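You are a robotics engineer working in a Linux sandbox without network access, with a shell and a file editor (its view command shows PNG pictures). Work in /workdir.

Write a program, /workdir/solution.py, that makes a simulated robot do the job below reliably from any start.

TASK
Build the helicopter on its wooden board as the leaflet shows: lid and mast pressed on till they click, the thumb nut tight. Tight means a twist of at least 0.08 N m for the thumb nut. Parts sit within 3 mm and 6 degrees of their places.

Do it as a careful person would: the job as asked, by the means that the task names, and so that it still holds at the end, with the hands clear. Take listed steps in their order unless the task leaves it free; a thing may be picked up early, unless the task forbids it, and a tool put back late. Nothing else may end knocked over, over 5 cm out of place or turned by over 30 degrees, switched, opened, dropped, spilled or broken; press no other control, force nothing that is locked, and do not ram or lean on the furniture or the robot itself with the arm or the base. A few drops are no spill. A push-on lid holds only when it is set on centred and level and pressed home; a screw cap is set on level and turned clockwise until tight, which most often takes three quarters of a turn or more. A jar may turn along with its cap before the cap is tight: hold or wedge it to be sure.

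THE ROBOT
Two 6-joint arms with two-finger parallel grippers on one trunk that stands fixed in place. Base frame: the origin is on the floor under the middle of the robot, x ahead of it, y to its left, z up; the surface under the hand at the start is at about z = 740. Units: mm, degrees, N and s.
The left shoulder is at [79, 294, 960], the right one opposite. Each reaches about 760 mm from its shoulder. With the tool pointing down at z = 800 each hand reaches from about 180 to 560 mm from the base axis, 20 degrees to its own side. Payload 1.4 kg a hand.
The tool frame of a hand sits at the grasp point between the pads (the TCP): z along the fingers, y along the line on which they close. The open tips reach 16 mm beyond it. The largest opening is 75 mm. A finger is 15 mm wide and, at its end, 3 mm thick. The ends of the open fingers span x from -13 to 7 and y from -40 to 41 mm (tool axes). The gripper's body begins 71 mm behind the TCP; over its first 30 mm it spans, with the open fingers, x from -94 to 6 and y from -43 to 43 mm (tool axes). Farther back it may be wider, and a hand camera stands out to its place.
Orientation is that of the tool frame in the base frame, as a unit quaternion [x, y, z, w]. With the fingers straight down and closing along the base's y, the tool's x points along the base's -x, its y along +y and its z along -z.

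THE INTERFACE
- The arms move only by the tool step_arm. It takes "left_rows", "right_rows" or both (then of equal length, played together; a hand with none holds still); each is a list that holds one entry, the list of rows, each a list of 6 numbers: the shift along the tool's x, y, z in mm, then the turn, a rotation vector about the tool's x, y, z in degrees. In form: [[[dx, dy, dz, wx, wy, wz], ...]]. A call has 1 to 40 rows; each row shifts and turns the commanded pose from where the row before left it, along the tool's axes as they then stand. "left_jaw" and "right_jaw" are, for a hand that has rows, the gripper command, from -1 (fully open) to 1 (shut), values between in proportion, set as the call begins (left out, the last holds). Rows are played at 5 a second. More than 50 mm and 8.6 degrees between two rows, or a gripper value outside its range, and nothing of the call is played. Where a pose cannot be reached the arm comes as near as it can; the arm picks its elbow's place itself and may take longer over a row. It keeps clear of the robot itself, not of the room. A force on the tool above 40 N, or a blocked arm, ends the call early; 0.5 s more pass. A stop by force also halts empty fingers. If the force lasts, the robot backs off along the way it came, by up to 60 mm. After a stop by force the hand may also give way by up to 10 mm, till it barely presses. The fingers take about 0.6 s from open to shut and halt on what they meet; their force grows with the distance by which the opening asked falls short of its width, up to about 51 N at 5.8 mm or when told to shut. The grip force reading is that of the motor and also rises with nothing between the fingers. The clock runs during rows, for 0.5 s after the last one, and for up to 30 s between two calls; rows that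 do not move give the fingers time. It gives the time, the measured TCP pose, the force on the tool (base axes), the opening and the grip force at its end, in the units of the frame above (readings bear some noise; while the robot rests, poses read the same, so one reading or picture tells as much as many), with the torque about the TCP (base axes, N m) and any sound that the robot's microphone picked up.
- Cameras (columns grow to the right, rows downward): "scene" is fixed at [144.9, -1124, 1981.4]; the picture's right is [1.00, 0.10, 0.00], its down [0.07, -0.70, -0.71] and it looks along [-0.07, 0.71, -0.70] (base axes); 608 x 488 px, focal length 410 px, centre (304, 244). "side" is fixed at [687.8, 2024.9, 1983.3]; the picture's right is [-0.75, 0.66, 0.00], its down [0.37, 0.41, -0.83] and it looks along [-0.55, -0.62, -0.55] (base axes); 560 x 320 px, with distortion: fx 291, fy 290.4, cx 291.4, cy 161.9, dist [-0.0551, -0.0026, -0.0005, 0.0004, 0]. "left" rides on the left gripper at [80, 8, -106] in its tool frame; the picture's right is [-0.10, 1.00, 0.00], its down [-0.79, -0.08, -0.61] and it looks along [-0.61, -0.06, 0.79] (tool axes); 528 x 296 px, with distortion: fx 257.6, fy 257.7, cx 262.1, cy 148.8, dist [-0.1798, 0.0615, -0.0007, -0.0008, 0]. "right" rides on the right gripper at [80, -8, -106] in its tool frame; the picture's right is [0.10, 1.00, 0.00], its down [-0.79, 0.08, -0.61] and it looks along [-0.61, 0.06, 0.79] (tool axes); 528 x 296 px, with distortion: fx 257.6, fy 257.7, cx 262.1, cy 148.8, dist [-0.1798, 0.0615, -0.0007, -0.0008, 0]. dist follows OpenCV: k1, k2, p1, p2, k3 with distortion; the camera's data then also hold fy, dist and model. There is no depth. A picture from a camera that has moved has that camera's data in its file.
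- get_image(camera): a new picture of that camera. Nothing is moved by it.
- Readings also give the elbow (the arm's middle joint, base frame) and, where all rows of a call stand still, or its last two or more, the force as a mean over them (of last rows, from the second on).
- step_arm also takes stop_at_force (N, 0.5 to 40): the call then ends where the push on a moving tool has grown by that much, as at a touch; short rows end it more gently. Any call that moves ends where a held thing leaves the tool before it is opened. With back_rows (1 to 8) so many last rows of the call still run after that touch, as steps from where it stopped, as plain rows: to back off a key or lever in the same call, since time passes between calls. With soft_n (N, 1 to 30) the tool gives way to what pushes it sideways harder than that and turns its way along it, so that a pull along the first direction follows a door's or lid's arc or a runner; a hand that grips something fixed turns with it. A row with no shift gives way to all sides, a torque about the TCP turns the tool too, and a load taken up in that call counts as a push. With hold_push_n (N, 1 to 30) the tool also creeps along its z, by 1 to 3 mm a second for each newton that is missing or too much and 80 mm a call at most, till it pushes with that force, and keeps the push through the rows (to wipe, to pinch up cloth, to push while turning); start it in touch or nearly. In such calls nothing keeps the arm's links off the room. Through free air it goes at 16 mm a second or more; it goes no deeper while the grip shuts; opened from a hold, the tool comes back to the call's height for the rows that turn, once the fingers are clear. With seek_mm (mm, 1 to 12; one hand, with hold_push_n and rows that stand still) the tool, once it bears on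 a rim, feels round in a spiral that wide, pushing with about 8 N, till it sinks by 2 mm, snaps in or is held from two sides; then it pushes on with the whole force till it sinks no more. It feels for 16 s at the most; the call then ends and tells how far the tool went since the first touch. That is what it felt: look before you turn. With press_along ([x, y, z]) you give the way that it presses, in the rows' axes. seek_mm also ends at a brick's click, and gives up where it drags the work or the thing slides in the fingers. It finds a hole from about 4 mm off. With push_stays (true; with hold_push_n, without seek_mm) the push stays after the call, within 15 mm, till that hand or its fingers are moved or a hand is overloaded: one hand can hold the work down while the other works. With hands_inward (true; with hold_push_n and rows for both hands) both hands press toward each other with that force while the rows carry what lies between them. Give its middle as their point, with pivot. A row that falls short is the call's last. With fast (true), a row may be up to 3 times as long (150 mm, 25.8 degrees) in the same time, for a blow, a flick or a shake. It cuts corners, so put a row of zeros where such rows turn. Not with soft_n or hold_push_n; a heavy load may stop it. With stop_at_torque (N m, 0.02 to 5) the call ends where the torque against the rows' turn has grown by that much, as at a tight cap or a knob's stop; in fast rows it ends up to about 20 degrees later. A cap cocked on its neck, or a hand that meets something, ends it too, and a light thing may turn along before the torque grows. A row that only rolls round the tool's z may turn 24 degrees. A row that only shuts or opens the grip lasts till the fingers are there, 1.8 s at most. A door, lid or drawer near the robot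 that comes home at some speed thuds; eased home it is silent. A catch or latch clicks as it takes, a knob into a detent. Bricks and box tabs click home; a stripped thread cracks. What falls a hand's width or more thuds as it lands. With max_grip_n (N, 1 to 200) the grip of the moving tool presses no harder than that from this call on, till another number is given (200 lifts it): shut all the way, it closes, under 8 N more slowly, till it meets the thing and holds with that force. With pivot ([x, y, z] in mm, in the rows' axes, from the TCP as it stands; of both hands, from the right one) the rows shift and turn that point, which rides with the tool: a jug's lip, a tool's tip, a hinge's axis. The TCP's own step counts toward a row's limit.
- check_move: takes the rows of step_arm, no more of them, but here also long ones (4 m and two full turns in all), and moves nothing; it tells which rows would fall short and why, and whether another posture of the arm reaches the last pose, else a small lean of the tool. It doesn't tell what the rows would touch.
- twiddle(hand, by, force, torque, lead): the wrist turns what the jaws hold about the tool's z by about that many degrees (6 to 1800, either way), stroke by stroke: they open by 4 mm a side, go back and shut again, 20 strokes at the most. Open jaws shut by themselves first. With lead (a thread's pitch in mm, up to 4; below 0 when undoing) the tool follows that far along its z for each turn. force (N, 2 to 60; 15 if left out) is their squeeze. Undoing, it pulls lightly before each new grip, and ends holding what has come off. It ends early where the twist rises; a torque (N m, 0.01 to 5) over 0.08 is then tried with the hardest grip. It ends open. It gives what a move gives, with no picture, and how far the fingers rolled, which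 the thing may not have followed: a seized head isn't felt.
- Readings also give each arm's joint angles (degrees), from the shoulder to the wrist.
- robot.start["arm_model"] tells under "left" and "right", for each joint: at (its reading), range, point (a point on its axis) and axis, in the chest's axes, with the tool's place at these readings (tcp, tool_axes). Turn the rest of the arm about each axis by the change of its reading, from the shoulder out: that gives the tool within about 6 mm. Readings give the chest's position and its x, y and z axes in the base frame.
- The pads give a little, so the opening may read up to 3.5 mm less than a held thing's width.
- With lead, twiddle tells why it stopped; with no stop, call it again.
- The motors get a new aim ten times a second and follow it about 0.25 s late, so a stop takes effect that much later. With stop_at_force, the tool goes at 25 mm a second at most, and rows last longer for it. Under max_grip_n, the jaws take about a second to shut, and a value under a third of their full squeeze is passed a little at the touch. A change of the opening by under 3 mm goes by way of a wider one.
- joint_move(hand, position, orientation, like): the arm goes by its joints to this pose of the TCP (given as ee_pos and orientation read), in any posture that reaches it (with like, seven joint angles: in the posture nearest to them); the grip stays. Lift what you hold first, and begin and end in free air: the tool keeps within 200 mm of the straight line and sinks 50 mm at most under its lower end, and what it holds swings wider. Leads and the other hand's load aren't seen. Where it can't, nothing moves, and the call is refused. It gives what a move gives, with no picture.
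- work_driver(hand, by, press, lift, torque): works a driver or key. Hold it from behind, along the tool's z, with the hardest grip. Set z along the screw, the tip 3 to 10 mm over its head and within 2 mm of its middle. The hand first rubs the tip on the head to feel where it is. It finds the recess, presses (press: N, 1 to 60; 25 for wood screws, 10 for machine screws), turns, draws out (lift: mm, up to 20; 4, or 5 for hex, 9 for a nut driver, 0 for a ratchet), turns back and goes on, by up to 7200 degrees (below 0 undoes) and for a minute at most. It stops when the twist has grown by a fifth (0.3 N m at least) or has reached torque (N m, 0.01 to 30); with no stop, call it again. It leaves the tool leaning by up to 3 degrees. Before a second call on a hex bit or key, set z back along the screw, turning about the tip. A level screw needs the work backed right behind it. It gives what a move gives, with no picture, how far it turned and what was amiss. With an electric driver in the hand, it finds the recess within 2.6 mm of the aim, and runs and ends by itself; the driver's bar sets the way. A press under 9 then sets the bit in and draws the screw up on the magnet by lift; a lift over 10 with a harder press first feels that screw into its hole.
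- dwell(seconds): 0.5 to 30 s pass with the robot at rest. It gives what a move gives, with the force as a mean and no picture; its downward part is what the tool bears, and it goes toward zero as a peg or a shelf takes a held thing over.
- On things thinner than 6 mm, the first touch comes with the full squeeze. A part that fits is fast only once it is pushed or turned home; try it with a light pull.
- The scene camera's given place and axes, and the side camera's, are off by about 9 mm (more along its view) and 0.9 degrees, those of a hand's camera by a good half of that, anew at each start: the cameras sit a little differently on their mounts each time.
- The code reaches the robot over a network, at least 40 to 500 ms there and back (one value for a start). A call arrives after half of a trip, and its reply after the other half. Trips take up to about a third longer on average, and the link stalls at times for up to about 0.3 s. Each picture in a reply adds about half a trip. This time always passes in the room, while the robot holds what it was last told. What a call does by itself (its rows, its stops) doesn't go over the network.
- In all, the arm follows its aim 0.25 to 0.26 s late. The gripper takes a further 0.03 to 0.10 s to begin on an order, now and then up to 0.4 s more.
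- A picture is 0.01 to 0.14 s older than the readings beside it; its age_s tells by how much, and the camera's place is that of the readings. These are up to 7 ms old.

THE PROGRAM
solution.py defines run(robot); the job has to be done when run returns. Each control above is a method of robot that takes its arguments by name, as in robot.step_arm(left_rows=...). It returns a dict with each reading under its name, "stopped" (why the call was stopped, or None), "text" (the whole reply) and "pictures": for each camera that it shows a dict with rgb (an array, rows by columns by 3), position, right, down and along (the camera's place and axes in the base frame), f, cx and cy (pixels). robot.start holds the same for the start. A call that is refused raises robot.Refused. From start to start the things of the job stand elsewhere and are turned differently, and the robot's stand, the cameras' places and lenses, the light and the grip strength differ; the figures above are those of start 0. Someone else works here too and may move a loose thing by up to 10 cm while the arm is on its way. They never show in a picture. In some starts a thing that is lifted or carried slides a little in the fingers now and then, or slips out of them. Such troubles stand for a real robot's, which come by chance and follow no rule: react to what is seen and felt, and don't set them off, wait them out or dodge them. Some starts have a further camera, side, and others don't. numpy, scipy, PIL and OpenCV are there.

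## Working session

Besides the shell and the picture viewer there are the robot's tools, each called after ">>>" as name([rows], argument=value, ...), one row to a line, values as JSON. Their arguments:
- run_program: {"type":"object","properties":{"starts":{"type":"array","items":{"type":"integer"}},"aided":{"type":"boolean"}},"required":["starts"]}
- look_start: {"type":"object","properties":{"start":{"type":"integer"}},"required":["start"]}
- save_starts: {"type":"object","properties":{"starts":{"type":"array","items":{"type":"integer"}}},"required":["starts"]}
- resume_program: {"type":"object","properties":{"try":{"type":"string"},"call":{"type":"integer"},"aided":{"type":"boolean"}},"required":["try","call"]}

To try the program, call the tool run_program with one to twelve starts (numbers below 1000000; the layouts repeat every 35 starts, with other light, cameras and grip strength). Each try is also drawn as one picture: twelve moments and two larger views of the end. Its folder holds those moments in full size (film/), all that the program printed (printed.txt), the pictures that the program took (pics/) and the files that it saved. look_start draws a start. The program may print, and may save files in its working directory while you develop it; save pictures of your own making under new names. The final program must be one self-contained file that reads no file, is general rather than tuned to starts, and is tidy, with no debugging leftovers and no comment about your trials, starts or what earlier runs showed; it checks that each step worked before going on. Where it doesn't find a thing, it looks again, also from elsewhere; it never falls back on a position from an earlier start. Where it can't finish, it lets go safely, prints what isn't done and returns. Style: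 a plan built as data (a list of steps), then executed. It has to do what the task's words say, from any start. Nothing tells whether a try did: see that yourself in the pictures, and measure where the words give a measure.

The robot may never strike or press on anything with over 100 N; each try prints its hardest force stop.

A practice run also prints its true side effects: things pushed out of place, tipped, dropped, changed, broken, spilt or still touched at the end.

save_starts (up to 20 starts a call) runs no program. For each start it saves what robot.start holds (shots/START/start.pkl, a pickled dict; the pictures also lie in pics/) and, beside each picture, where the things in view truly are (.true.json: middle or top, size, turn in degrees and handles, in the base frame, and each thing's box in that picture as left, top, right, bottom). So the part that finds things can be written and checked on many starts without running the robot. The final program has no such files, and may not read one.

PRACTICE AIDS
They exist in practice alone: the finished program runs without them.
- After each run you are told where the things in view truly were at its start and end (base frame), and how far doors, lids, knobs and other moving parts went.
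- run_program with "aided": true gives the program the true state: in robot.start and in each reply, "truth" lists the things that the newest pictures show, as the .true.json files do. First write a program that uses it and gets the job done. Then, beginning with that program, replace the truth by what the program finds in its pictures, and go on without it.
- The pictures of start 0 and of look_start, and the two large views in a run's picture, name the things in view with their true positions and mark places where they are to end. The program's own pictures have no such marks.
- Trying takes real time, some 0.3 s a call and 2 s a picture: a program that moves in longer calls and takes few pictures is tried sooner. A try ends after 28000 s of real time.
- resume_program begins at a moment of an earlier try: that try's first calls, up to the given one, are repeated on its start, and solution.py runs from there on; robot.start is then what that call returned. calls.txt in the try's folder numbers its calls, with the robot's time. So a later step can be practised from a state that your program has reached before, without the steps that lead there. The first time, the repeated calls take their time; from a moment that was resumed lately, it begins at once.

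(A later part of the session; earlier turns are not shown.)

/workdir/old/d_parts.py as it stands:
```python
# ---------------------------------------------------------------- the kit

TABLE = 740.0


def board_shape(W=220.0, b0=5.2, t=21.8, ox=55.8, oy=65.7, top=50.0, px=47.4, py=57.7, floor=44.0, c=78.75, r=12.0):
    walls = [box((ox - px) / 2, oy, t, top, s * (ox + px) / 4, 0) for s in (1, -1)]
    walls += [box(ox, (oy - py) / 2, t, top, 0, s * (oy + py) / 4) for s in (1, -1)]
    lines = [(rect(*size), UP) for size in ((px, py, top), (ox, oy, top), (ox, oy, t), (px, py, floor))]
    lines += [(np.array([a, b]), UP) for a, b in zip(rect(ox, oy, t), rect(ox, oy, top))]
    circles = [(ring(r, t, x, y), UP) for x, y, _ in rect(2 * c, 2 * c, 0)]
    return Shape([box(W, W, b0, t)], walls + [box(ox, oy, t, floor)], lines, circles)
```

```bash
cd /workdir && ls -la . src tools tmp runs | head -120 && wc -l src/*.py tools/*.py
```

```text
.:
total 68
drwxr-xr-x 10 agent agent  4096 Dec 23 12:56 .
drwxr-xr-x 22 root  root   4096 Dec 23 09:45 ..
drwxr-xr-x  2 agent agent  4096 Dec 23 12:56 old
drwxr-xr-x  2 agent agent  4096 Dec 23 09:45 pics
drwxr-xr-x 11 agent agent  4096 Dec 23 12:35 runs
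drwxr-xr-x 37 agent agent  4096 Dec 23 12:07 shots
-rw-r--r--  1 agent agent 22568 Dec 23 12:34 solution.py
drwxr-xr-x  2 agent agent  4096 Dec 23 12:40 src
drwxr-xr-x  3 agent agent  4096 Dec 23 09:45 start0
drwxr-xr-x  2 agent agent  4096 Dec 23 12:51 tmp
drwxr-xr-x  2 agent agent  4096 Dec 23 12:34 tools

runs:
total 44
drwxr-xr-x 11 agent agent 4096 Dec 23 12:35 .
drwxr-xr-x 10 agent agent 4096 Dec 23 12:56 ..
drwxr-xr-x  3 agent agent 4096 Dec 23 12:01 002_start1
drwxr-xr-x  4 agent agent 4096 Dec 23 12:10 004_start0
drwxr-xr-x  4 agent agent 4096 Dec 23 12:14 005_start0
drwxr-xr-x  4 agent agent 4096 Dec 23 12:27 006_start29
drwxr-xr-x  4 agent agent 4096 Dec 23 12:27 006_start3
drwxr-xr-x  4 agent agent 4096 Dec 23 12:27 006_start5
drwxr-xr-x  4 agent agent 4096 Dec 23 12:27 006_start9
drwxr-xr-x  4 agent agent 4096 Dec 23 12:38 007_start5
drwxr-xr-x  4 agent agent 4096 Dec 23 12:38 007_start9

src:
total 44
drwxr-xr-x  2 agent agent 4096 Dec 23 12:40 .
drwxr-xr-x 10 agent agent 4096 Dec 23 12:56 ..
-rw-r--r--  1 agent agent 2158 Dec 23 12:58 a_geom.py
-rw-r--r--  1 agent agent 5614 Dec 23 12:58 b_shape.py
-rw-r--r--  1 agent agent 9890 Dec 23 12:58 c_vision.py
-rw-r--r--  1 agent agent 7760 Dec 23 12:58 d_parts.py
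-rw-r--r--  1 agent agent 3437 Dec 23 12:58 e_kin.py

tmp:
total 3944
drwxr-xr-x  2 agent agent    4096 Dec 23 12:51 .
drwxr-xr-x 10 agent agent    4096 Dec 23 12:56 ..
-rw-r--r--  1 agent agent   28859 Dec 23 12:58 _all.py
-rw-r--r--  1 agent agent  404157 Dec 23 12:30 cal.pkl
-rw-r--r--  1 agent agent     864 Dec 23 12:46 cu.py
-rw-r--r--  1 agent agent    2381 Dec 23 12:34 explore.py
-rw-r--r--  1 agent agent    6649 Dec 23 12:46 fing.pkl
-rw-r--r--  1 agent agent    2535 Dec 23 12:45 fing.py
-rw-r--r--  1 agent agent    4037 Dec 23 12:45 fing2.py
-rw-r--r--  1 agent agent     487 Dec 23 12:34 k.py
-rw-r--r--  1 agent agent    1933 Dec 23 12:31 kc.py
-rw-r--r--  1 agent agent 1540029 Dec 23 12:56 m.png
-rw-r--r--  1 agent agent 2002728 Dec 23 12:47 m2.png
-rw-r--r--  1 agent agent    4354 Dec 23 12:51 shapes.py
-rw-r--r--  1 agent agent     732 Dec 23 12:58 t1.py
-rw-r--r--  1 agent agent     696 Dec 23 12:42 t2.py

tools:
total 28
drwxr-xr-x  2 agent agent 4096 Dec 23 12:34 .
drwxr-xr-x 10 agent agent 4096 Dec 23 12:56 ..
-rw-r--r--  1 agent agent 2315 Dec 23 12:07 base.py
-rw-r--r--  1 agent agent  284 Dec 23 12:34 build.py
-rw-r--r--  1 agent agent 1556 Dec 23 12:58 dev.py
-rw-r--r--  1 agent agent  896 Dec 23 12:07 lay.py
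-rw-r--r--  1 agent agent  834 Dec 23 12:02 mont.py
   99 src/a_geom.py
  128 src/b_shape.py
  181 src/c_vision.py
  147 src/d_parts.py
   66 src/e_kin.py
   50 tools/base.py
    6 tools/build.py
   27 tools/dev.py
   17 tools/lay.py
   17 tools/mont.py
  738 total
```

```bash
cd /workdir && cat src/a_geom.py src/b_shape.py
```

```text
import functools
import itertools

import cv2
import numpy as np
from scipy.spatial import ConvexHull
from scipy.spatial.transform import Rotation

# ---------------------------------------------------------------- geometry

DOWN = np.diag([-1.0, 1.0, -1.0])
X, Y, UP = np.eye(3)
TABLE = 740.0


def turn(vec):
    """Rotation matrix of a rotation vector in degrees."""
    return cv2.Rodrigues(np.radians(np.asarray(vec, float)))[0]


def turn_of(R):
    """Rotation vector in degrees of a rotation matrix."""
    return np.degrees(Rotation.from_matrix(R[:3, :3]).as_rotvec())


def pose(p=(0, 0, 0), R=None):
    T = np.eye(4)
    T[:3, 3] = p
    if R is not None:
        T[:3, :3] = R
    return T


def flat(x, y, z, yaw=0.0):
    return pose((x, y, z), turn((0, 0, yaw)))


def inv(T):
    return pose(-T[:3, :3].T @ T[:3, 3], T[:3, :3].T)


def apply(T, P):
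    return np.asarray(P, float) @ T[:3, :3].T + T[:3, 3]


def step_of(d):
    """Pose of a shift and a turn, six numbers in mm and degrees."""
    return pose(d[:3], turn(d[3:]))


def gap(A, B):
    """The six numbers that lead from pose A to pose B, in A's axes."""
    D = inv(A) @ B
    return np.r_[D[:3, 3], turn_of(D)]


def carry(T):
    """Turns a small step of a frame into that of the frame which rides on it at T."""
    back = T[:3, :3].T
    return np.block([[back, back @ np.radians(np.cross(np.eye(3), T[:3, 3])).T], [np.zeros((3, 3)), back]])


def shifted(T, d):
    return pose(T[:3, 3] + d, T[:3, :3])


def raised(T, height):
    return shifted(T, height * UP)


def backed(T, distance):
    return shifted(T, -distance * T[:3, 2])


def blend(A, B, s):
    return pose(A[:3, 3] + s * (B[:3, 3] - A[:3, 3]), A[:3, :3] @ turn(s * gap(A, B)[3:]))


def yaw_of(T):
    return np.degrees(np.arctan2(T[1, 0] - T[0, 1], T[0, 0] + T[1, 1]))


def tilt_of(T):
    return np.degrees(np.arccos(np.clip(T[2, 2], -1, 1)))


def wrap(angle, period=360.0):
    return (angle + period / 2) % period - period / 2


def unit(v):
    v = np.asarray(v, float)
    return v / np.maximum(np.linalg.norm(v, axis=-1, keepdims=True), 1e-12)


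def norm(v):
    return float(np.linalg.norm(v))


# ---------------------------------------------------------------- shapes


def rect(w, d, z, x=0.0, y=0.0):
    return np.array([(x + a * w / 2, y + b * d / 2, z) for a, b in ((1, 1), (-1, 1), (-1, -1), (1, -1))])


def ring(r, z, x=0.0, y=0.0, n=24):
    a = np.arange(n) * 2 * np.pi / n
    r = r * (1 + 3.3 / n ** 2)
    return np.c_[x + r * np.cos(a), y + r * np.sin(a), np.full(n, float(z))]


def box(w, d, z0, z1, x=0.0, y=0.0):
    return np.vstack([rect(w, d, z0, x, y), rect(w, d, z1, x, y)])


def drum(r, z0, z1, x=0.0, y=0.0, n=24):
    return np.vstack([ring(r, z0, x, y, n), ring(r, z1, x, y, n)])


def rod(r, a, b, n=16):
    a, b = np.array(a, float), np.array(b, float)
    z = unit(b - a)
    x = unit(np.cross((0.0, 1.0, 0.0), z))
    return apply(pose(a, np.c_[x, np.cross(z, x), z]), drum(r, 0, norm(b - a), n=n))


def sliced(line, spacing):
    """Evenly spread points along the line between two points."""
    a, b = line
    count = max(1, round(norm(b - a) / spacing))
    return a + np.outer((np.arange(count) + 0.5) / count, b - a)


class Solid:
    """A convex piece: its planes, and its edges with the two faces that meet there."""

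    def __init__(self, points):
        points = np.array(points, float)
        hull = ConvexHull(points)
        self.points = points[hull.vertices]
        self.planes = hull.equations[np.unique(hull.equations.round(4) + 0.0, axis=0, return_index=True)[1]]
        self.low, self.high = points.min(0), points.max(0)
        self.middle = (self.low + self.high) / 2
        self.radius = np.linalg.norm(self.points - self.middle, axis=1).max()
        normals, self.edges = hull.equations[:, :3], []
        for i, (corners, others) in enumerate(zip(hull.simplices, hull.neighbors)):
            for k, j in enumerate(others):
                if j > i and normals[i] @ normals[j] < 0.9999:
                    self.edges.append((points[np.delete(corners, k)], normals[i], normals[j]))

    def distance(self, P, reach):
        """About how far the nearest of the points lies from this piece; below zero inside."""
        outside = np.maximum(self.low - P, P - self.high).max(1)
        near = outside < reach
        if not near.any():
            return reach
        return np.maximum((P[near] @ self.planes[:, :3].T + self.planes[:, 3]).max(1), outside[near]).min()

    def hides(self, eye, P, grow):
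        """Which of the points lie behind this piece, as seen from the eye."""
        D = P - eye
        near = passes(eye, D, self.middle, self.radius + 2 * max(grow, 0))
        if near.any():
            rate = D[near] @ self.planes[:, :3].T
            rate[np.abs(rate) < 1e-9] = 1e-9
            t = (grow - self.planes[:, 3] - self.planes[:, :3] @ eye) / rate
            near[near] = np.where(rate < 0, t, 0).max(1, initial=0) < np.where(rate > 0, t, 1).min(1, initial=1)
        return near


def passes(eye, D, middle, radius):
    """Which of the lines of sight pass through a ball."""
    along = np.clip(D @ (middle - eye) / (D * D).sum(1), 0, 1)
    return np.linalg.norm(eye + along[:, None] * D - middle, axis=1) < radius


class Shape:
    """Convex pieces whose edges show in pictures, plain ones whose edges don't, further outlines, and drawn lines."""

    def __init__(self, solids, plain=(), outlines=(), drawn=(), spacing=1.5, skin=3.0):
        self.solids = [Solid(s) for s in solids]
        edges = [(*e, 0) for s in self.solids for e in s.edges]
        self.solids += [Solid(s) for s in plain]
        for thin, lines in enumerate((outlines, drawn)):
            for line, facing in lines:
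                pieces = zip(line, np.roll(line, -1, 0)) if len(line) > 2 else [line]
                edges += [(piece, facing, facing, thin) for piece in pieces]
        rows = [np.zeros((0, 14))]
        for (a, b), m, n, thin in edges:
            P = sliced((a, b), spacing)
            rows.append(np.c_[P, np.tile(np.r_[unit(b - a), m, n, norm(b - a) / len(P), thin], (len(P), 1))])
        rows = np.vstack(rows)
        self.P, self.tangent, self.face_a, self.face_b = (rows[:, k:k + 3] for k in (0, 3, 6, 9))
        self.length, self.thin = rows[:, 12], rows[:, 13] > 0
        bend = (self.face_a * self.face_b).sum(1)
        self.sharp = (bend < 0.85) | (bend > 0.9999)
        self.corners = np.vstack([s.points for s in self.solids])
        P = np.vstack([self.corners] + [sliced(e[0], skin) for s in self.solids for e in s.edges])
        self.skin = P[np.unique(P // skin, axis=0, return_index=True)[1]]
        self.low, self.high = P.min(0), P.max(0)
        self.middle = (self.low + self.high) / 2
        self.radius = np.linalg.norm(P - self.middle, axis=1).max()

    def distance(self, P, reach):
        P = P[np.maximum(self.low - P, P - self.high).max(1) < reach]
        return min(reach, *(s.distance(P, reach) for s in self.solids)) if len(P) else reach

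    def hides(self, eye, P, grow):
        out = np.zeros(len(P), bool)
        if passes(eye, P - eye, self.middle, self.radius + 5).any():
            for solid in self.solids:
                out |= solid.hides(eye, P, grow)
        return out


def clearance(bodies, others, reach=20.0):
    """The least distance, up to the reach, between two lists of (shape, pose)."""
    for (a, A), (b, B) in itertools.product(bodies, others):
        if norm(apply(A, a.middle) - apply(B, b.middle)) < a.radius + b.radius + reach:
            D = inv(B) @ A
            reach = max(min(b.distance(apply(D, a.skin), reach), a.distance(apply(inv(D), b.skin), reach)), -1)
            if reach < 0:
                break
    return reach
```

```bash
cd /workdir && cat src/c_vision.py src/e_kin.py
```

```text
# ---------------------------------------------------------------- vision


class View:
    """A picture with its camera's lens and pose."""

    def __init__(self, picture, T):
        self.T = T
        self.rgb = np.asarray(picture["rgb"], np.float32)
        self.size = np.array(self.rgb.shape[1::-1])
        self.f = np.array([picture["f"], picture.get("fy", picture["f"])])
        self.centre = np.array([picture["cx"], picture["cy"]]) - 0.5
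        self.dist = np.array(picture.get("dist", np.zeros(5)), float)
        smooth = cv2.GaussianBlur(np.sqrt(self.rgb + 12) * 22, (0, 0), 0.6)
        self.slope = [cv2.Sobel(smooth, cv2.CV_32F, *d, scale=1 / 8) for d in ((1, 0), (0, 1))]
        self.grain = max(0.5, float(np.percentile(np.linalg.norm(self.slope[0], axis=2), 30)))
        self.maps = {}

    def pixels(self, C):
        """Pixels of points in the camera's frame."""
        x, y = np.moveaxis(C[..., :2] / np.maximum(C[..., 2:], 1e-3), -1, 0)
        k1, k2, p1, p2, k3 = self.dist
        r = x * x + y * y
        s = np.minimum(r, 2.2)
        k = 1 + s * (k1 + s * (k2 + s * k3))
        u = x * k + 2 * p1 * x * y + p2 * (s + 2 * x * x)
        v = y * k + 2 * p2 * x * y + p1 * (s + 2 * y * y)
        return np.where((r < 4)[..., None], np.stack([u, v], -1) * self.f + self.centre, -1e4)

    def project(self, P):
        return self.pixels(apply(inv(self.T), P))

    def inside(self, uv, margin=2.0):
        return ((uv > margin) & (uv < self.size - 1 - margin)).all(-1)

    def rays(self, uv):
        K = np.array([[self.f[0], 0, self.centre[0]], [0, self.f[1], self.centre[1]], [0, 0, 1]])
        stop = (cv2.TERM_CRITERIA_COUNT, 20, 0)
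        xy = cv2.undistortPointsIter(np.reshape(uv, (-1, 1, 2)).astype(float), K, self.dist, None, None, stop)[:, 0]
        return unit(np.c_[xy, np.ones(len(xy))]) @ self.T[:3, :3].T

    def on_plane(self, uv, z):
        D = self.rays(uv)
        return self.T[:3, 3] + D * ((z - self.T[2, 3]) / np.minimum(D[:, 2], -1e-3))[:, None]

    def hidden(self, P, screens):
        """Which of the points lie behind any of the screens, each a shape, its pose and a margin round it."""
        out = np.zeros(len(P), bool)
        for shape, T, grow in screens:
            back = inv(T)
            out |= shape.hides(apply(back, self.T[:3, 3]), apply(back, P), grow)
        return out

    def edge_map(self, reach):
        """For eight directions, how clearly an edge runs within that many pixels of each pixel."""
        if reach not in self.maps:
            if reach == 0:
                layers = []
                for a in np.arange(8) * np.pi / 8:
                    across = np.linalg.norm(self.slope[0] * np.cos(a) + self.slope[1] * np.sin(a), axis=2)
                    along = np.linalg.norm(self.slope[1] * np.cos(a) - self.slope[0] * np.sin(a), axis=2)
                    kernel = cv2.warpAffine(np.pad(np.ones((5, 1), np.float32), ((1, 1), (3, 3))),
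                                            cv2.getRotationMatrix2D((3, 3), -np.degrees(a), 1), (7, 7))
                    m = np.maximum(cv2.filter2D(across - along, -1, kernel / kernel.sum()) - 0.5 * self.grain, 0)
                    peak = m / np.maximum(cv2.dilate(m, np.ones((3, 3))), 1e-3)
                    layers.append(m / (m + 3 * self.grain) * peak ** 2)
            else:
                disc = cv2.getStructuringElement(cv2.MORPH_ELLIPSE, (2 * reach + 1,) * 2)
                layers = [cv2.GaussianBlur(cv2.dilate(m, disc), (0, 0), 0.6 * reach) for m in self.edge_map(0)]
            self.maps[reach] = np.array(layers, np.float32)
        return self.maps[reach]


class Edges:
    """The points on a shape's edges that a view shows, and how they move with the shape."""

    def __init__(self, view, shape, T, screens=(), most=400, margin=2.0):
        to_camera = inv(view.T) @ T
        sight = unit(inv(to_camera)[:3, 3] - shape.P)
        a, b = (shape.face_a * sight).sum(1), (shape.face_b * sight).sum(1)
        index = np.flatnonzero((a * b < 0) | (shape.sharp & (np.maximum(a, b) > 0.05)))
        index = index[view.inside(view.pixels(apply(to_camera, shape.P[index])), margin)]
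        C = apply(to_camera, shape.P[index])
        run = (view.pixels(C + 0.1 * shape.tangent[index] @ to_camera[:3, :3].T) - view.pixels(C)) / 0.1
        covered = np.cumsum(np.linalg.norm(run, axis=1) * shape.length[index])
        keep = np.diff(covered // max(1.5, covered.max(initial=0) / most), prepend=-1) > 0
        keep[keep] = ~view.hidden(apply(T, shape.P[index[keep]]), [(shape, T, -0.15), *screens])
        self.view, self.P, self.thin = view, shape.P[index[keep]], shape.thin[index[keep]]
        self.normal = unit(run[keep])[:, ::-1] * (1, -1)
        self.put(T)

    def put(self, T):
        """Works out the pixels for a pose of the shape, and their change with a step in its own axes."""
        to_camera = inv(self.view.T) @ T
        C = apply(to_camera, self.P)
        self.uv = self.view.pixels(C)
        moved = np.stack([self.view.pixels(C + 0.01 * e) - self.uv for e in to_camera[:3, :3].T], -1) / 0.01
        self.slope = np.concatenate([moved, np.radians(np.cross(self.P[:, None], moved))], -1)

    def scores(self, uv, reach):
        """Mean edge strength at the points, for a stack of places that they may have."""
        layer = np.round(np.arctan2(self.normal[:, 1], self.normal[:, 0]) * 8 / np.pi).astype(int) % 8
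        u, v = np.moveaxis(np.clip(uv + 0.5, 0, self.view.size - 1).astype(np.int32), -1, 0)
        return self.view.edge_map(reach)[layer, v, u].mean(-1)

    def measure(self, reach):
        """Finds the three clearest edges across each point; keeps where they lie and how clear they are."""
        s = np.arange(-reach - 1.5, reach + 1.6, 0.5)
        tangent = self.normal[:, ::-1] * (1, -1)
        at = (self.uv[:, None, None] + s[None, :, None, None] * self.normal[:, None, None]
              + np.array([-1.2, 0, 1.2])[None, None, :, None] * tangent[:, None, None]).astype(np.float32)
        at = at.reshape(len(self.P), -1, 2)
        gx, gy = (cv2.remap(g, at, None, cv2.INTER_CUBIC).reshape(len(self.P), len(s), 3, 3).mean(2) for g in self.view.slope)
        nx, ny = self.normal[:, 0, None, None], self.normal[:, 1, None, None]
        across = gx * nx + gy * ny
        groove = np.maximum(across[:, 4:] - across[:, :-4], 0).sum(2) * 0.4
        m = np.where(self.thin[:, None], groove, np.linalg.norm(across[:, 2:-2], axis=2))
        along, s = np.linalg.norm(gy * nx - gx * ny, axis=2)[:, 2:-2], s[2:-2]
        left, mid, right = m[:, :-2], m[:, 1:-1], m[:, 2:]
        clear = np.maximum(mid - along[:, 1:-1] - 0.7 * self.view.grain, 0) * ((mid > left) & (mid >= right))
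        offset = s[1:-1] + 0.25 * (right - left) / np.maximum(2 * mid - left - right, 1e-6)
        best = np.argsort(-clear / (1 + (s[1:-1] / reach) ** 2), axis=1)[:, :3]
        clear = np.take_along_axis(clear, best, 1)
        self.clear = clear / (clear + 3 * self.view.grain)
        self.found = (self.uv * self.normal).sum(1)[:, None] + np.clip(np.take_along_axis(offset, best, 1), -reach, reach)

    def residuals(self, width):
        r = self.found - (self.uv * self.normal).sum(1)[:, None]
        w = self.clear / (1 + (r / width) ** 2) ** 2
        pick = np.arange(len(r)), w.argmax(1)
        return r[pick], w[pick]


def search(view, shape, T, doubt, screens=()):
    """The pose within the doubt (a covariance) at which the shape's edges fit the picture best."""
    edges = Edges(view, shape, T, screens, most=160, margin=-5)
    if len(edges.P) < 6:
        return T
    values, vectors = np.linalg.eigh(doubt)
    root = vectors * np.sqrt(np.maximum(values, 0))
    J = edges.slope @ root
    across = np.einsum("ni,nij->nj", edges.normal, J)
    pixels = across.T @ across / len(J)
    volume = np.sqrt(np.linalg.det(np.eye(6) + pixels / 1.5))
    if volume < 1.5:
        return T
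    rng = np.random.default_rng(0)
    Z = np.vstack([np.zeros(6), 1.3 * rng.normal(size=(int(np.clip(40 * volume, 300, 12000)), 6))])
    for reach, keep in ((3, 60), (2, 30), (1, 12), (1, 4), (0, 1))[2 if volume < 12 else 0:]:
        uv = edges.uv.astype(np.float32) + (Z @ J.reshape(-1, 6).T).astype(np.float32).reshape(len(Z), -1, 2)
        Z = Z[np.argsort(0.004 * (Z * Z).sum(1) - edges.scores(uv, reach))[:keep]]
        if keep > 1:
            scatter = np.linalg.cholesky(np.linalg.inv(4 * np.eye(6) + pixels / (0.55 * reach) ** 2))
            Z = np.vstack([Z, np.repeat(Z, 720 // keep, 0) + rng.normal(size=(720 // keep * keep, 6)) @ scatter.T])
    return T @ step_of(root @ Z[0])


class Fit:
    """Where a picture puts a shape, how well it matches there, and what that tells about the expected pose."""

    def __init__(self, view, shape, expected, doubt, screens=(), start=None):
        self.T = search(view, shape, expected, doubt, screens) if start is None else start
        self.info, self.pull, self.match, self.seen = np.zeros((6, 6)), np.zeros(6), 0.0, 0
        for reach in (2.5, 2.0, 1.5):
            edges = Edges(view, shape, self.T, screens)
            if len(edges.P) < 6:
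                return
            edges.measure(reach)
            for width in np.linspace(0.7 * reach, 0.45 * reach, 3):
                r, w = edges.residuals(width)
                w = 3.0 * w * min(1, 14 / max(w.sum(), 1))
                J = np.einsum("ni,nij->nj", edges.normal, edges.slope)
                self.info = J.T @ (J * w[:, None])
                self.pull = J.T @ (w * r) + self.info @ gap(expected, self.T)
                step = doubt @ np.linalg.solve(np.eye(6) + self.info @ doubt, self.pull)
                self.T = expected @ step_of(step)
                edges.put(self.T)
        self.match, self.seen = edges.residuals(1.0)[1].mean(), len(edges.P)
        self.surprise = step @ np.linalg.solve(doubt + 1e-6 * np.eye(6), step)


# ---------------------------------------------------------------- kinematics

JOINTS = [0, 1, 3, 4, 5, 6]
SQUARE = np.array([0.0, 0.0, 90.0, 90.0, 90.0, 0.0])


class Chain:
    """An arm's joints as the readings tell them."""

    def __init__(self, start, hand):
        model = start["arm_model"][hand]
        chest = pose(start["chest position"], np.array(start["chest axes"]).T)
        self.zero = np.array(model["at"])[JOINTS]
        self.low, self.high = np.array(model["range"])[JOINTS].T
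        self.point = apply(chest, np.array(model["point"])[JOINTS])
        self.axis = unit(np.array(model["axis"])[JOINTS] @ chest[:3, :3].T)
        self.tool = chest @ pose(model["tcp"], Rotation.from_matrix(np.array(model["tool_axes"]).T).as_matrix())
        self.tool, self.point, self.axis = self.forward(SQUARE)
        self.zero = SQUARE
        self.wrist = np.r_[self.point[5, :2], self.point[4, 2]]
        self.wrist_in_tool = apply(inv(self.tool), self.wrist)

    def forward(self, q):
        """The tool's pose, and each joint's place and axis."""
        R, p, points, axes = np.eye(3), np.zeros(3), [], []
        for point, axis, angle in zip(self.point, self.axis, q - self.zero):
            points.append(R @ point + p)
            axes.append(R @ axis)
            R = R @ turn(axis * angle)
            p = points[-1] - R @ point
        return pose(p, R) @ self.tool, np.array(points), np.array(axes)

    def inverse(self, T):
        """Joint angles, elbow up, for a tool pose or a stack of them; not a number where the arm is too short."""
        P, A = self.point, self.axis
        x, y, z = np.moveaxis(T[..., :3, :3] @ self.wrist_in_tool + T[..., :3, 3] - P[0], -1, 0)
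        swing = np.arctan2(y, x)
        R = T[..., :3, :3] @ self.tool[:3, :3].T
        cos, sin = np.cos(swing)[..., None], np.sin(swing)[..., None]
        out, across = cos * R[..., 0, :] + sin * R[..., 1, :], cos * R[..., 1, :] - sin * R[..., 0, :]
        side, roll = np.arcsin(np.clip(-across[..., 2], -1, 1)), np.arctan2(across[..., 0], across[..., 1])
        pitch = np.arctan2(out[..., 2], R[..., 2, 2])
        upper, fore, hand = (v[2] + 1j * v[0] for v in (P[2] - P[1], P[3] - P[2], self.wrist - P[3]))
        span = z + P[0, 2] - P[1, 2] + 1j * (np.hypot(x, y) + P[0, 0] - P[1, 0]) - hand * np.exp(1j * pitch)
        a, b, c = abs(upper), abs(fore), np.abs(span)
        with np.errstate(invalid="ignore"):
            shoulder = np.angle(span / upper) - np.arccos((a * a + c * c - b * b) / (2 * a * c))
            elbow = np.arccos((c * c - a * a - b * b) / (2 * a * b)) - np.angle(fore / upper)
        turns = [swing * A[0, 2], shoulder, elbow, pitch - shoulder - elbow, side * A[4, 0], roll * A[5, 2]]
        return SQUARE + wrap(np.degrees(np.stack(turns, -1)))

    def margin(self, q):
        """Degrees left to the nearest end of a joint's travel; the elbow's ends where the arm is straight."""
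        return np.nan_to_num(np.minimum(q - np.maximum(self.low, (-180, -180, 14, -180, -180, -180)), self.high - q).min(-1), nan=-90)


def rows_along(poses, mm=40.0, degrees=8.0):
    """The rows that lead through a list of poses."""
    rows = []
    for A, B in zip(poses, poses[1:]):
        d = gap(A, B)
        n = int(max(1, np.ceil(norm(d[:3]) / mm), np.ceil(norm(d[3:]) / degrees)))
        rows += [gap(blend(A, B, k / n), blend(A, B, (k + 1) / n)).tolist() for k in range(n)]
    return rows
```

```bash
cd /workdir && cat src/d_parts.py tools/dev.py tools/build.py tools/lay.py tmp/kc.py
```

```text
# ---------------------------------------------------------------- the gripper

# Slices of a finger: tool z, x of its far edge, y of its inner and of its outer face. Its near face is at x = 5.5.
FINGER = [(16.4, -5.2, 0.0, 2.5), (2.5, -20.8, 0.5, 5.1), (-9.8, -30.8, 1.05, 7.4), (-27.5, -45.0, 1.7, 14.9),
          (-39.5, -55.0, 2.1, 20.0), (-51.5, -80.0, 2.4, 24.7), (-58.0, -86.0, 3.1, 24.7)]
PAD = np.array([0.0, 0.0, 10.0])
WIDEST = 75.0
HOUSING = Shape([], [box(110, 96, -90, -64, -44), drum(36, -170, -90, -44, n=10), box(50, 50, -135, -85, -80),
                     box(38, 54, -126, -88, 84), rod(9, (-14, 0, -140), (80, 0, -115), n=6)], skin=9.0)


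@functools.lru_cache(None)
def jaws(opening):
    solids, lines = [box(92, opening + 50, -72, -58, -40.5)], []
    for side in (1, -1):
        slices = [np.array([(x, side * (y + opening / 2), z) for x, y in ((5.5, inner), (5.5, outer), (far, outer), (far, inner))])
                  for z, far, inner, outer in FINGER]
        solids += [np.vstack(slices[:3]), np.vstack(slices[2:5]), np.vstack(slices[4:])]
        for a, b in zip(slices[:5], slices[1:]):
            lines += [(np.array([a[1], b[1]]), X), (np.array([a[3], b[3]]), -side * Y)]
        lines += [(slices[0][:2], X), (slices[0][[0, 3]], -side * Y)]
    return Shape([], solids, lines[:], spacing=0.8, skin=4.0)


def gripper(T, opening):
    return [(jaws(round(opening)), T), (HOUSING, T)]


# ---------------------------------------------------------------- the kit

BOARD_TOP, CRADLE_FLOOR = 22.0, 44.0
PEG_RADIUS = 22.7


def board_shape():
    t, top, outer, pocket = BOARD_TOP - 0.2, 50.0, (55.8, 65.7), (47.4, 57.7)
    lines = [(rect(*size, z), UP) for size, z in ((pocket, top), (outer, top), (outer, t), (pocket, CRADLE_FLOOR))]
    lines += [(np.array(line), UP) for line in zip(rect(*outer, t), rect(*outer, top))]
    circles = [(ring(12, t, x, y), UP) for x, y, _ in rect(157.5, 157.5, 0)]
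    return Shape([box(220, 220, 5.2, t)], walls(outer, pocket, t, top) + [box(*outer, t, CRADLE_FLOOR)], lines, circles, skin=6.0)


def walls(outer, inner, z0, z1):
    (a, b), (c, d) = outer, inner
    return ([box((a - c) / 2, b, z0, z1, s * (a + c) / 4) for s in (1, -1)]
            + [box(a, (b - d) / 2, z0, z1, 0, s * (b + d) / 4) for s in (1, -1)])


def fuselage_shape(shoulder=38.0, top=43.5, a=50.0, b=40.0, c=44.8, d=34.5, t=2.4, divider=43.0):
    lines = [(rect(a, b, top), UP), (rect(c, d, top), UP), (rect(a, b, shoulder), UP)]
    lines += [(np.array([(x, -d / 2, divider), (x, d / 2, divider)]), UP) for x in (t / 2, -t / 2)]
    return Shape([box(56, 46, 0, shoulder)], walls((a, b), (c, d), shoulder, top) + [box(t, d, shoulder, divider)], lines)


def lid_shape(top=22.0, side=6.5, radius=PEG_RADIUS, peg=33.8, middle_side=7.5, middle=32.5):
    pegs = [apply(flat(0, 0, 0, 45 + 90 * k), box(side, side, top, peg, radius)) for k in range(4)]
    return Shape([box(56, 46, 0, top), box(middle_side, middle_side, top, middle)] + pegs)


def leg_shape(side=14.5, hole=7.6, neck_w=8.3, neck_x=13.3, z0=86.7, z1=96.3, r=2.8, knee_x=25.0, knee_z=91.5,
              ankle_x=88.5, ankle_z=5.0, foot_x=88.5, foot_r=7.8, foot_z=3.5):
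    knee = (knee_x, 0, knee_z)
    return Shape([box(side, side, 82, 98), box(neck_x - side / 2, neck_w, z0, z1, (neck_x + side / 2) / 2),
                  drum(foot_r, 0, foot_z, foot_x, n=16), rod(r, (neck_x, 0, knee_z), knee), rod(r, knee, (ankle_x, 0, ankle_z))],
                 [], [(rect(hole, hole, 98), UP), (rect(hole, hole, 82), -UP)])


def holder_shape(width=24.0, x=0.0, length=160.0, base=13.0, base_x=-4.0):
    return Shape([box(width, length, base, 82, x), box(70, 160, 0, base, base_x)],
                 [box(6.5, 6.5, 82, 94, 0, y) for y in HOLDER_PEGS], skin=5.0)


def mast_shape(side=21.0, z0=16.0, z1=19.0, boss=14.0, z2=30.0, r=3.95, top=123.6):
    return Shape([box(side, side, 0, z0), drum(29, z0, z1, n=32), drum(boss, z1, z2), drum(r, z2, top, n=12)])


def ring_shape(r, height, hole):
    return Shape([drum(r, 0, height)], [], [(ring(hole, height), UP), (ring(hole, 0), -UP)])


def panel_shape(t=3.2, r=12.0, hole=4.35, cells=83.2):
    return Shape([box(90, 90, 0, t), drum(r, t, 16)], [], [(ring(hole, 16), UP), (rect(cells, cells, t), UP)])


def rotor_shape(pitch, r=12.2, hole=4.1, z=8.0, w0=3.0, x1=23.0, w1=4.5, x2=41.0, w2=16.5, x3=75.0, w3=14.5, w4=5.5):
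    chords = [np.array([(x, w, z + pitch * w), (x, -w, z - pitch * w)]) for x, w in ((r, w0), (x1, w1), (x2, w2), (x3, w3), (150, w4))]
    blades, lines = [], [(ring(hole, 16), UP), (ring(hole, 0), -UP)]
    for half in (chords, [c * (-1, -1, 1) for c in chords]):
        for a, b in zip(half, half[1:]):
            blades.append(np.vstack([a, b, a - 0.2 * UP, b - 0.2 * UP]))
            lines += [(np.array(line), side * UP) for line in zip(a, b) for side in (1, -1)]
        lines += [(chord, side * UP) for chord in half[3:] for side in (1, -1)]
    return Shape([drum(r, 0, 16)], blades, lines)


def sites(point, width, headings, cost=0.0, axis=UP):
    """Places for the pads: their middle, the line on which they close, the width there and a cost."""
    across = unit(np.cross(Y, axis))
    return [(np.array(point, float), turn(h * unit(axis)) @ across, width, cost) for h in headings]


class Kind:
    """A sort of part: its shape, colour, the turn after which it looks the same (0: round), and its grasps."""

    def __init__(self, shape, colour, period, grips=()):
        self.shape, self.colour, self.period = shape, colour, period
        poses, self.width, self.cost = [], [], []
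        for point, closing, width, cost in grips:
            first = unit(np.cross(closing, np.cross(closing, UP + 1e-3 * X)))
            for side, angle in itertools.product((1, -1), np.arange(0, 360, 6)):
                z = turn(angle * closing) @ first
                R = np.c_[np.cross(side * closing, z), side * closing, z]
                poses.append(pose(point - R @ PAD, R))
                self.width.append(width)
                self.cost.append(cost)
        self.grasps, self.width, self.cost = np.reshape(poses, (-1, 4, 4)), np.array(self.width), np.array(self.cost)

    def twins(self, T):
        """The poses in which the part looks as it does at T."""
        return [T @ flat(0, 0, 0, yaw) for yaw in range(0, 360, self.period or 15)]


def rod_sites():
    knee, down = np.array([25.0, 0, 91.5]), unit((63.5, 0, -86.5))
    around = range(0, 180, 15)
    return sum((sites(knee + s * down, 5.6, around, 1.5 + s / 20, down) for s in (12, 30, 55, 80)), [])


AROUND = range(0, 180, 12)
HOLDER_PEGS = (-57.75, -19.25, 19.25, 57.75)
ROTOR_SITES = sites((0, 0, 10.5), 24, range(54, 127, 12)) + sites((0, 0, 19), 24, range(-48, 49, 12), 2.0)
KINDS = {
    "board": Kind(board_shape(), "wood", 180),
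    "holder": Kind(holder_shape(), "wood", 360),
    "fuselage": Kind(fuselage_shape(), "grey", 180, sites((0, 0, 22), 46, [90]) + sites((0, 0, 22), 56, [0], 0.4)),
    "cell": Kind(Shape([box(19, 32, 0, 50)]), "green", 180, sites((0, 0, 41), 32, [90]) + sites((0, 0, 41), 19, [0])),
    "lid": Kind(lid_shape(), "white", 180, sites((0, 0, 12), 46, [90]) + sites((0, 0, 12), 56, [0], 0.4)),
    "leg": Kind(leg_shape(), "black", 360, sites((0, 0, 92.5), 14.5, [90]) + rod_sites()),
    "mast": Kind(mast_shape(), "black", 90, sites((0, 0, 78), 8, AROUND)),
    "red rotor": Kind(rotor_shape(0.2), "red", 180, ROTOR_SITES),
    "blue rotor": Kind(rotor_shape(-0.2), "blue", 180, ROTOR_SITES),
    "spacer": Kind(ring_shape(10, 16, 4.4), "yellow", 0, sites((0, 0, 10.5), 20, AROUND)),
    "panel": Kind(panel_shape(), "orange", 90, sites((0, 0, 13.5), 24, AROUND)),
    "nut": Kind(ring_shape(13.7, 14, 4.3), "grey", 0, sites((0, 0, 10.5), 28, AROUND)),
}


import sys,glob,pickle,json,os,time
sys.path.insert(0,'/workdir/tools')
_src=''.join(open(f).read() for f in sorted(glob.glob('/workdir/src/*.py')))
_f=f'/workdir/tmp/_all.py'
open(_f,'w').write(_src)
exec(compile(_src,_f,'exec'))
from mont import montage
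from lay import things
np.set_printoptions(precision=2,suppress=True,linewidth=200)
def camT(p): return pose(p['position'],Rotation.from_matrix(np.c_[p['right'],p['down'],p['along']]).as_matrix())
def rd(r,h): return pose(r[h+'_ee_pos'],Rotation.from_quat(r[h+'_orientation']).as_matrix())
def start(s): return pickle.load(open(f'/workdir/shots/{s}/start.pkl','rb'))
def overlay(view,bodies,screens=(),scale=3,crop=None,gam=0.7,pad=15,size=None,dot=12):
    E=[Edges(view,s,T,[(a,b,-.15) for a,b in bodies if b is not T]+list(screens),most=700) for s,T in bodies]
    im=(255*(view.rgb[:,:,::-1]/255)**gam).astype(np.uint8)
    x0=y0=0
    if crop is True:
        uv=np.vstack([e.uv for e in E[:1]])
        if len(uv)==0: uv=np.array([[0,0],[500,290]])
        lo=np.maximum(uv.min(0)-pad,0).astype(int); hi=np.minimum(uv.max(0)+pad,view.size).astype(int); crop=(*lo,*hi)
    if crop: x0,y0,x1,y1=crop; im=im[y0:y1,x0:x1]
    if size: scale=min(size[0]/im.shape[1],size[1]/im.shape[0])
    im=cv2.resize(im,None,fx=scale,fy=scale,interpolation=cv2.INTER_CUBIC)
    cols=[(0,0,255),(0,255,0),(255,0,255),(255,255,0),(0,255,255),(255,0,0)]
    for k,e in enumerate(E):
        for u,v in (e.uv-(x0,y0)+0.5)*scale-0.5: cv2.circle(im,(int(u*16),int(v*16)),dot,cols[k%6],-1,cv2.LINE_AA,4)
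    return im
import sys,glob
files=sorted(glob.glob('/workdir/src/*.py'))
src=''.join(open(f).read() for f in files).rstrip()+'\n'
for f in sys.argv[1:]: src+='\n\n'+open(f).read()
open('/workdir/solution.py','w').write(src)
compile(src,'solution.py','exec'); print(len(src.splitlines()),'lines')
import json,pickle,glob,numpy as np
def things(s):
    out={}
    for f in glob.glob(f'/workdir/shots/{s}/pics/*.true.json'):
        for t in json.load(open(f))['things']:
            out[(t['name'],tuple(t['centre']))]=t
    return list(out.values())
if __name__=='__main__':
  for s in range(35):
    T=things(s)
    st=pickle.load(open(f'/workdir/shots/{s}/start.pkl','rb'))
    def f(t):
        c=np.array(t['centre'][:2]); dl=np.hypot(*(c-[60,300])); dr=np.hypot(*(c-[60,-300]))
        nm=t['name'].split()[-1] if 'rotor' not in t['name'] else t['name'].replace('rotor','').strip()
        return f"{nm} {c[0]:.0f},{c[1]:.0f},{t['yaw']:.0f}({'L' if dl<dr else 'R'}{min(dl,dr):.0f})"
    print(s,len(st['pictures']),' '.join(f(t) for t in sorted(T,key=lambda t:t['name']) if t['name']!='landing leg'))
  print({t['name']:(t['size'],t['foot_top_z']) for s in range(35) for t in things(s)})
import sys; sys.path.insert(0,'tools')
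from dev import *
from base import Kin
out=pickle.load(open('tmp/cal.pkl','rb'))
IDX=[0,1,3,4,5,6]
def feats(K,d,h):
    q=np.array(d['r'][h+'_joint angles'])[IDX]
    T,J,P=K.fk(q,True); A=J[3:].T
    C=d['home']; R=C[:3,:3]
    Jc=np.vstack([R.T@np.radians(np.cross(A,C[:3,3]-P)).T,R.T@A.T])  # per degree
    # gravity torques
    ms=[((P[1]+P[2])/2,1.2,1),((P[2]+P[3])/2,1.0,2),(P[4],0.4,3),(P[5],0.4,4),(apply(T,[-43,0,-90]),0.7,5)]
    tau=np.array([sum(np.cross(c-P[i],[0,0,-9.81*m])@A[i]/1000 for c,m,l in ms if l>=i) for i in range(6)])
    return q,Jc,tau,A,P
def design(K,d,h,model):
    q,Jc,tau,A,P=feats(K,d,h)
    cols=[np.eye(6)]; sig=[[4,4,4,.5,.5,.5]]
    cols.append(Jc); sig.append([1,1,1,3,3,3])
    R=d['home'][:3,:3]
    if 'c' in model: cols.append(Jc[:,1:5]*tau[1:5]); sig.append([.3,.3,2,2])
    if 'b' in model: cols.append(Jc[:,3:5]*np.tanh(tau[3:5]/0.1)); sig.append([1,1])
    if 's' in model:
        cols.append(Jc*np.radians(q-[20,30,90,40,90,0])); sig.append([1]*6)
    if 'q' in model:
        cols.append(Jc*np.radians(q-[20,30,90,40,90,0])**2); sig.append([1]*6)
    if 'h' in model:
        for k in (1,2):
            cols.append(Jc*np.sin(k*np.radians(q))); sig.append([1]*6);cols.append(Jc*np.cos(k*np.radians(q))); sig.append([1]*6)
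    if 'w' in model:
        cols.append(np.vstack([R.T,np.zeros((3,3))])); sig.append([3,3,3])
        cols.append(np.vstack([R.T@np.radians(np.cross(np.eye(3),d['home'][:3,3]-P[0])).T,R.T])[:,:2]); sig.append([.5,.5])
    if 'g' in model:
        for i in range(1,6):
            u=unit(np.cross(A[i],P[i]-P[i-1]+[0.1,0.2,0.3])) ; w=np.cross(A[i],u)
            for a in (u,w):
                cols.append(np.r_[R.T@np.radians(np.cross(a,d['home'][:3,3]-P[i])),R.T@a][:,None]); sig.append([.5])
                cols.append(np.r_[R.T@a,0,0,0][:,None]); sig.append([1.5])
    return np.hstack(cols),np.concatenate(sig)
```

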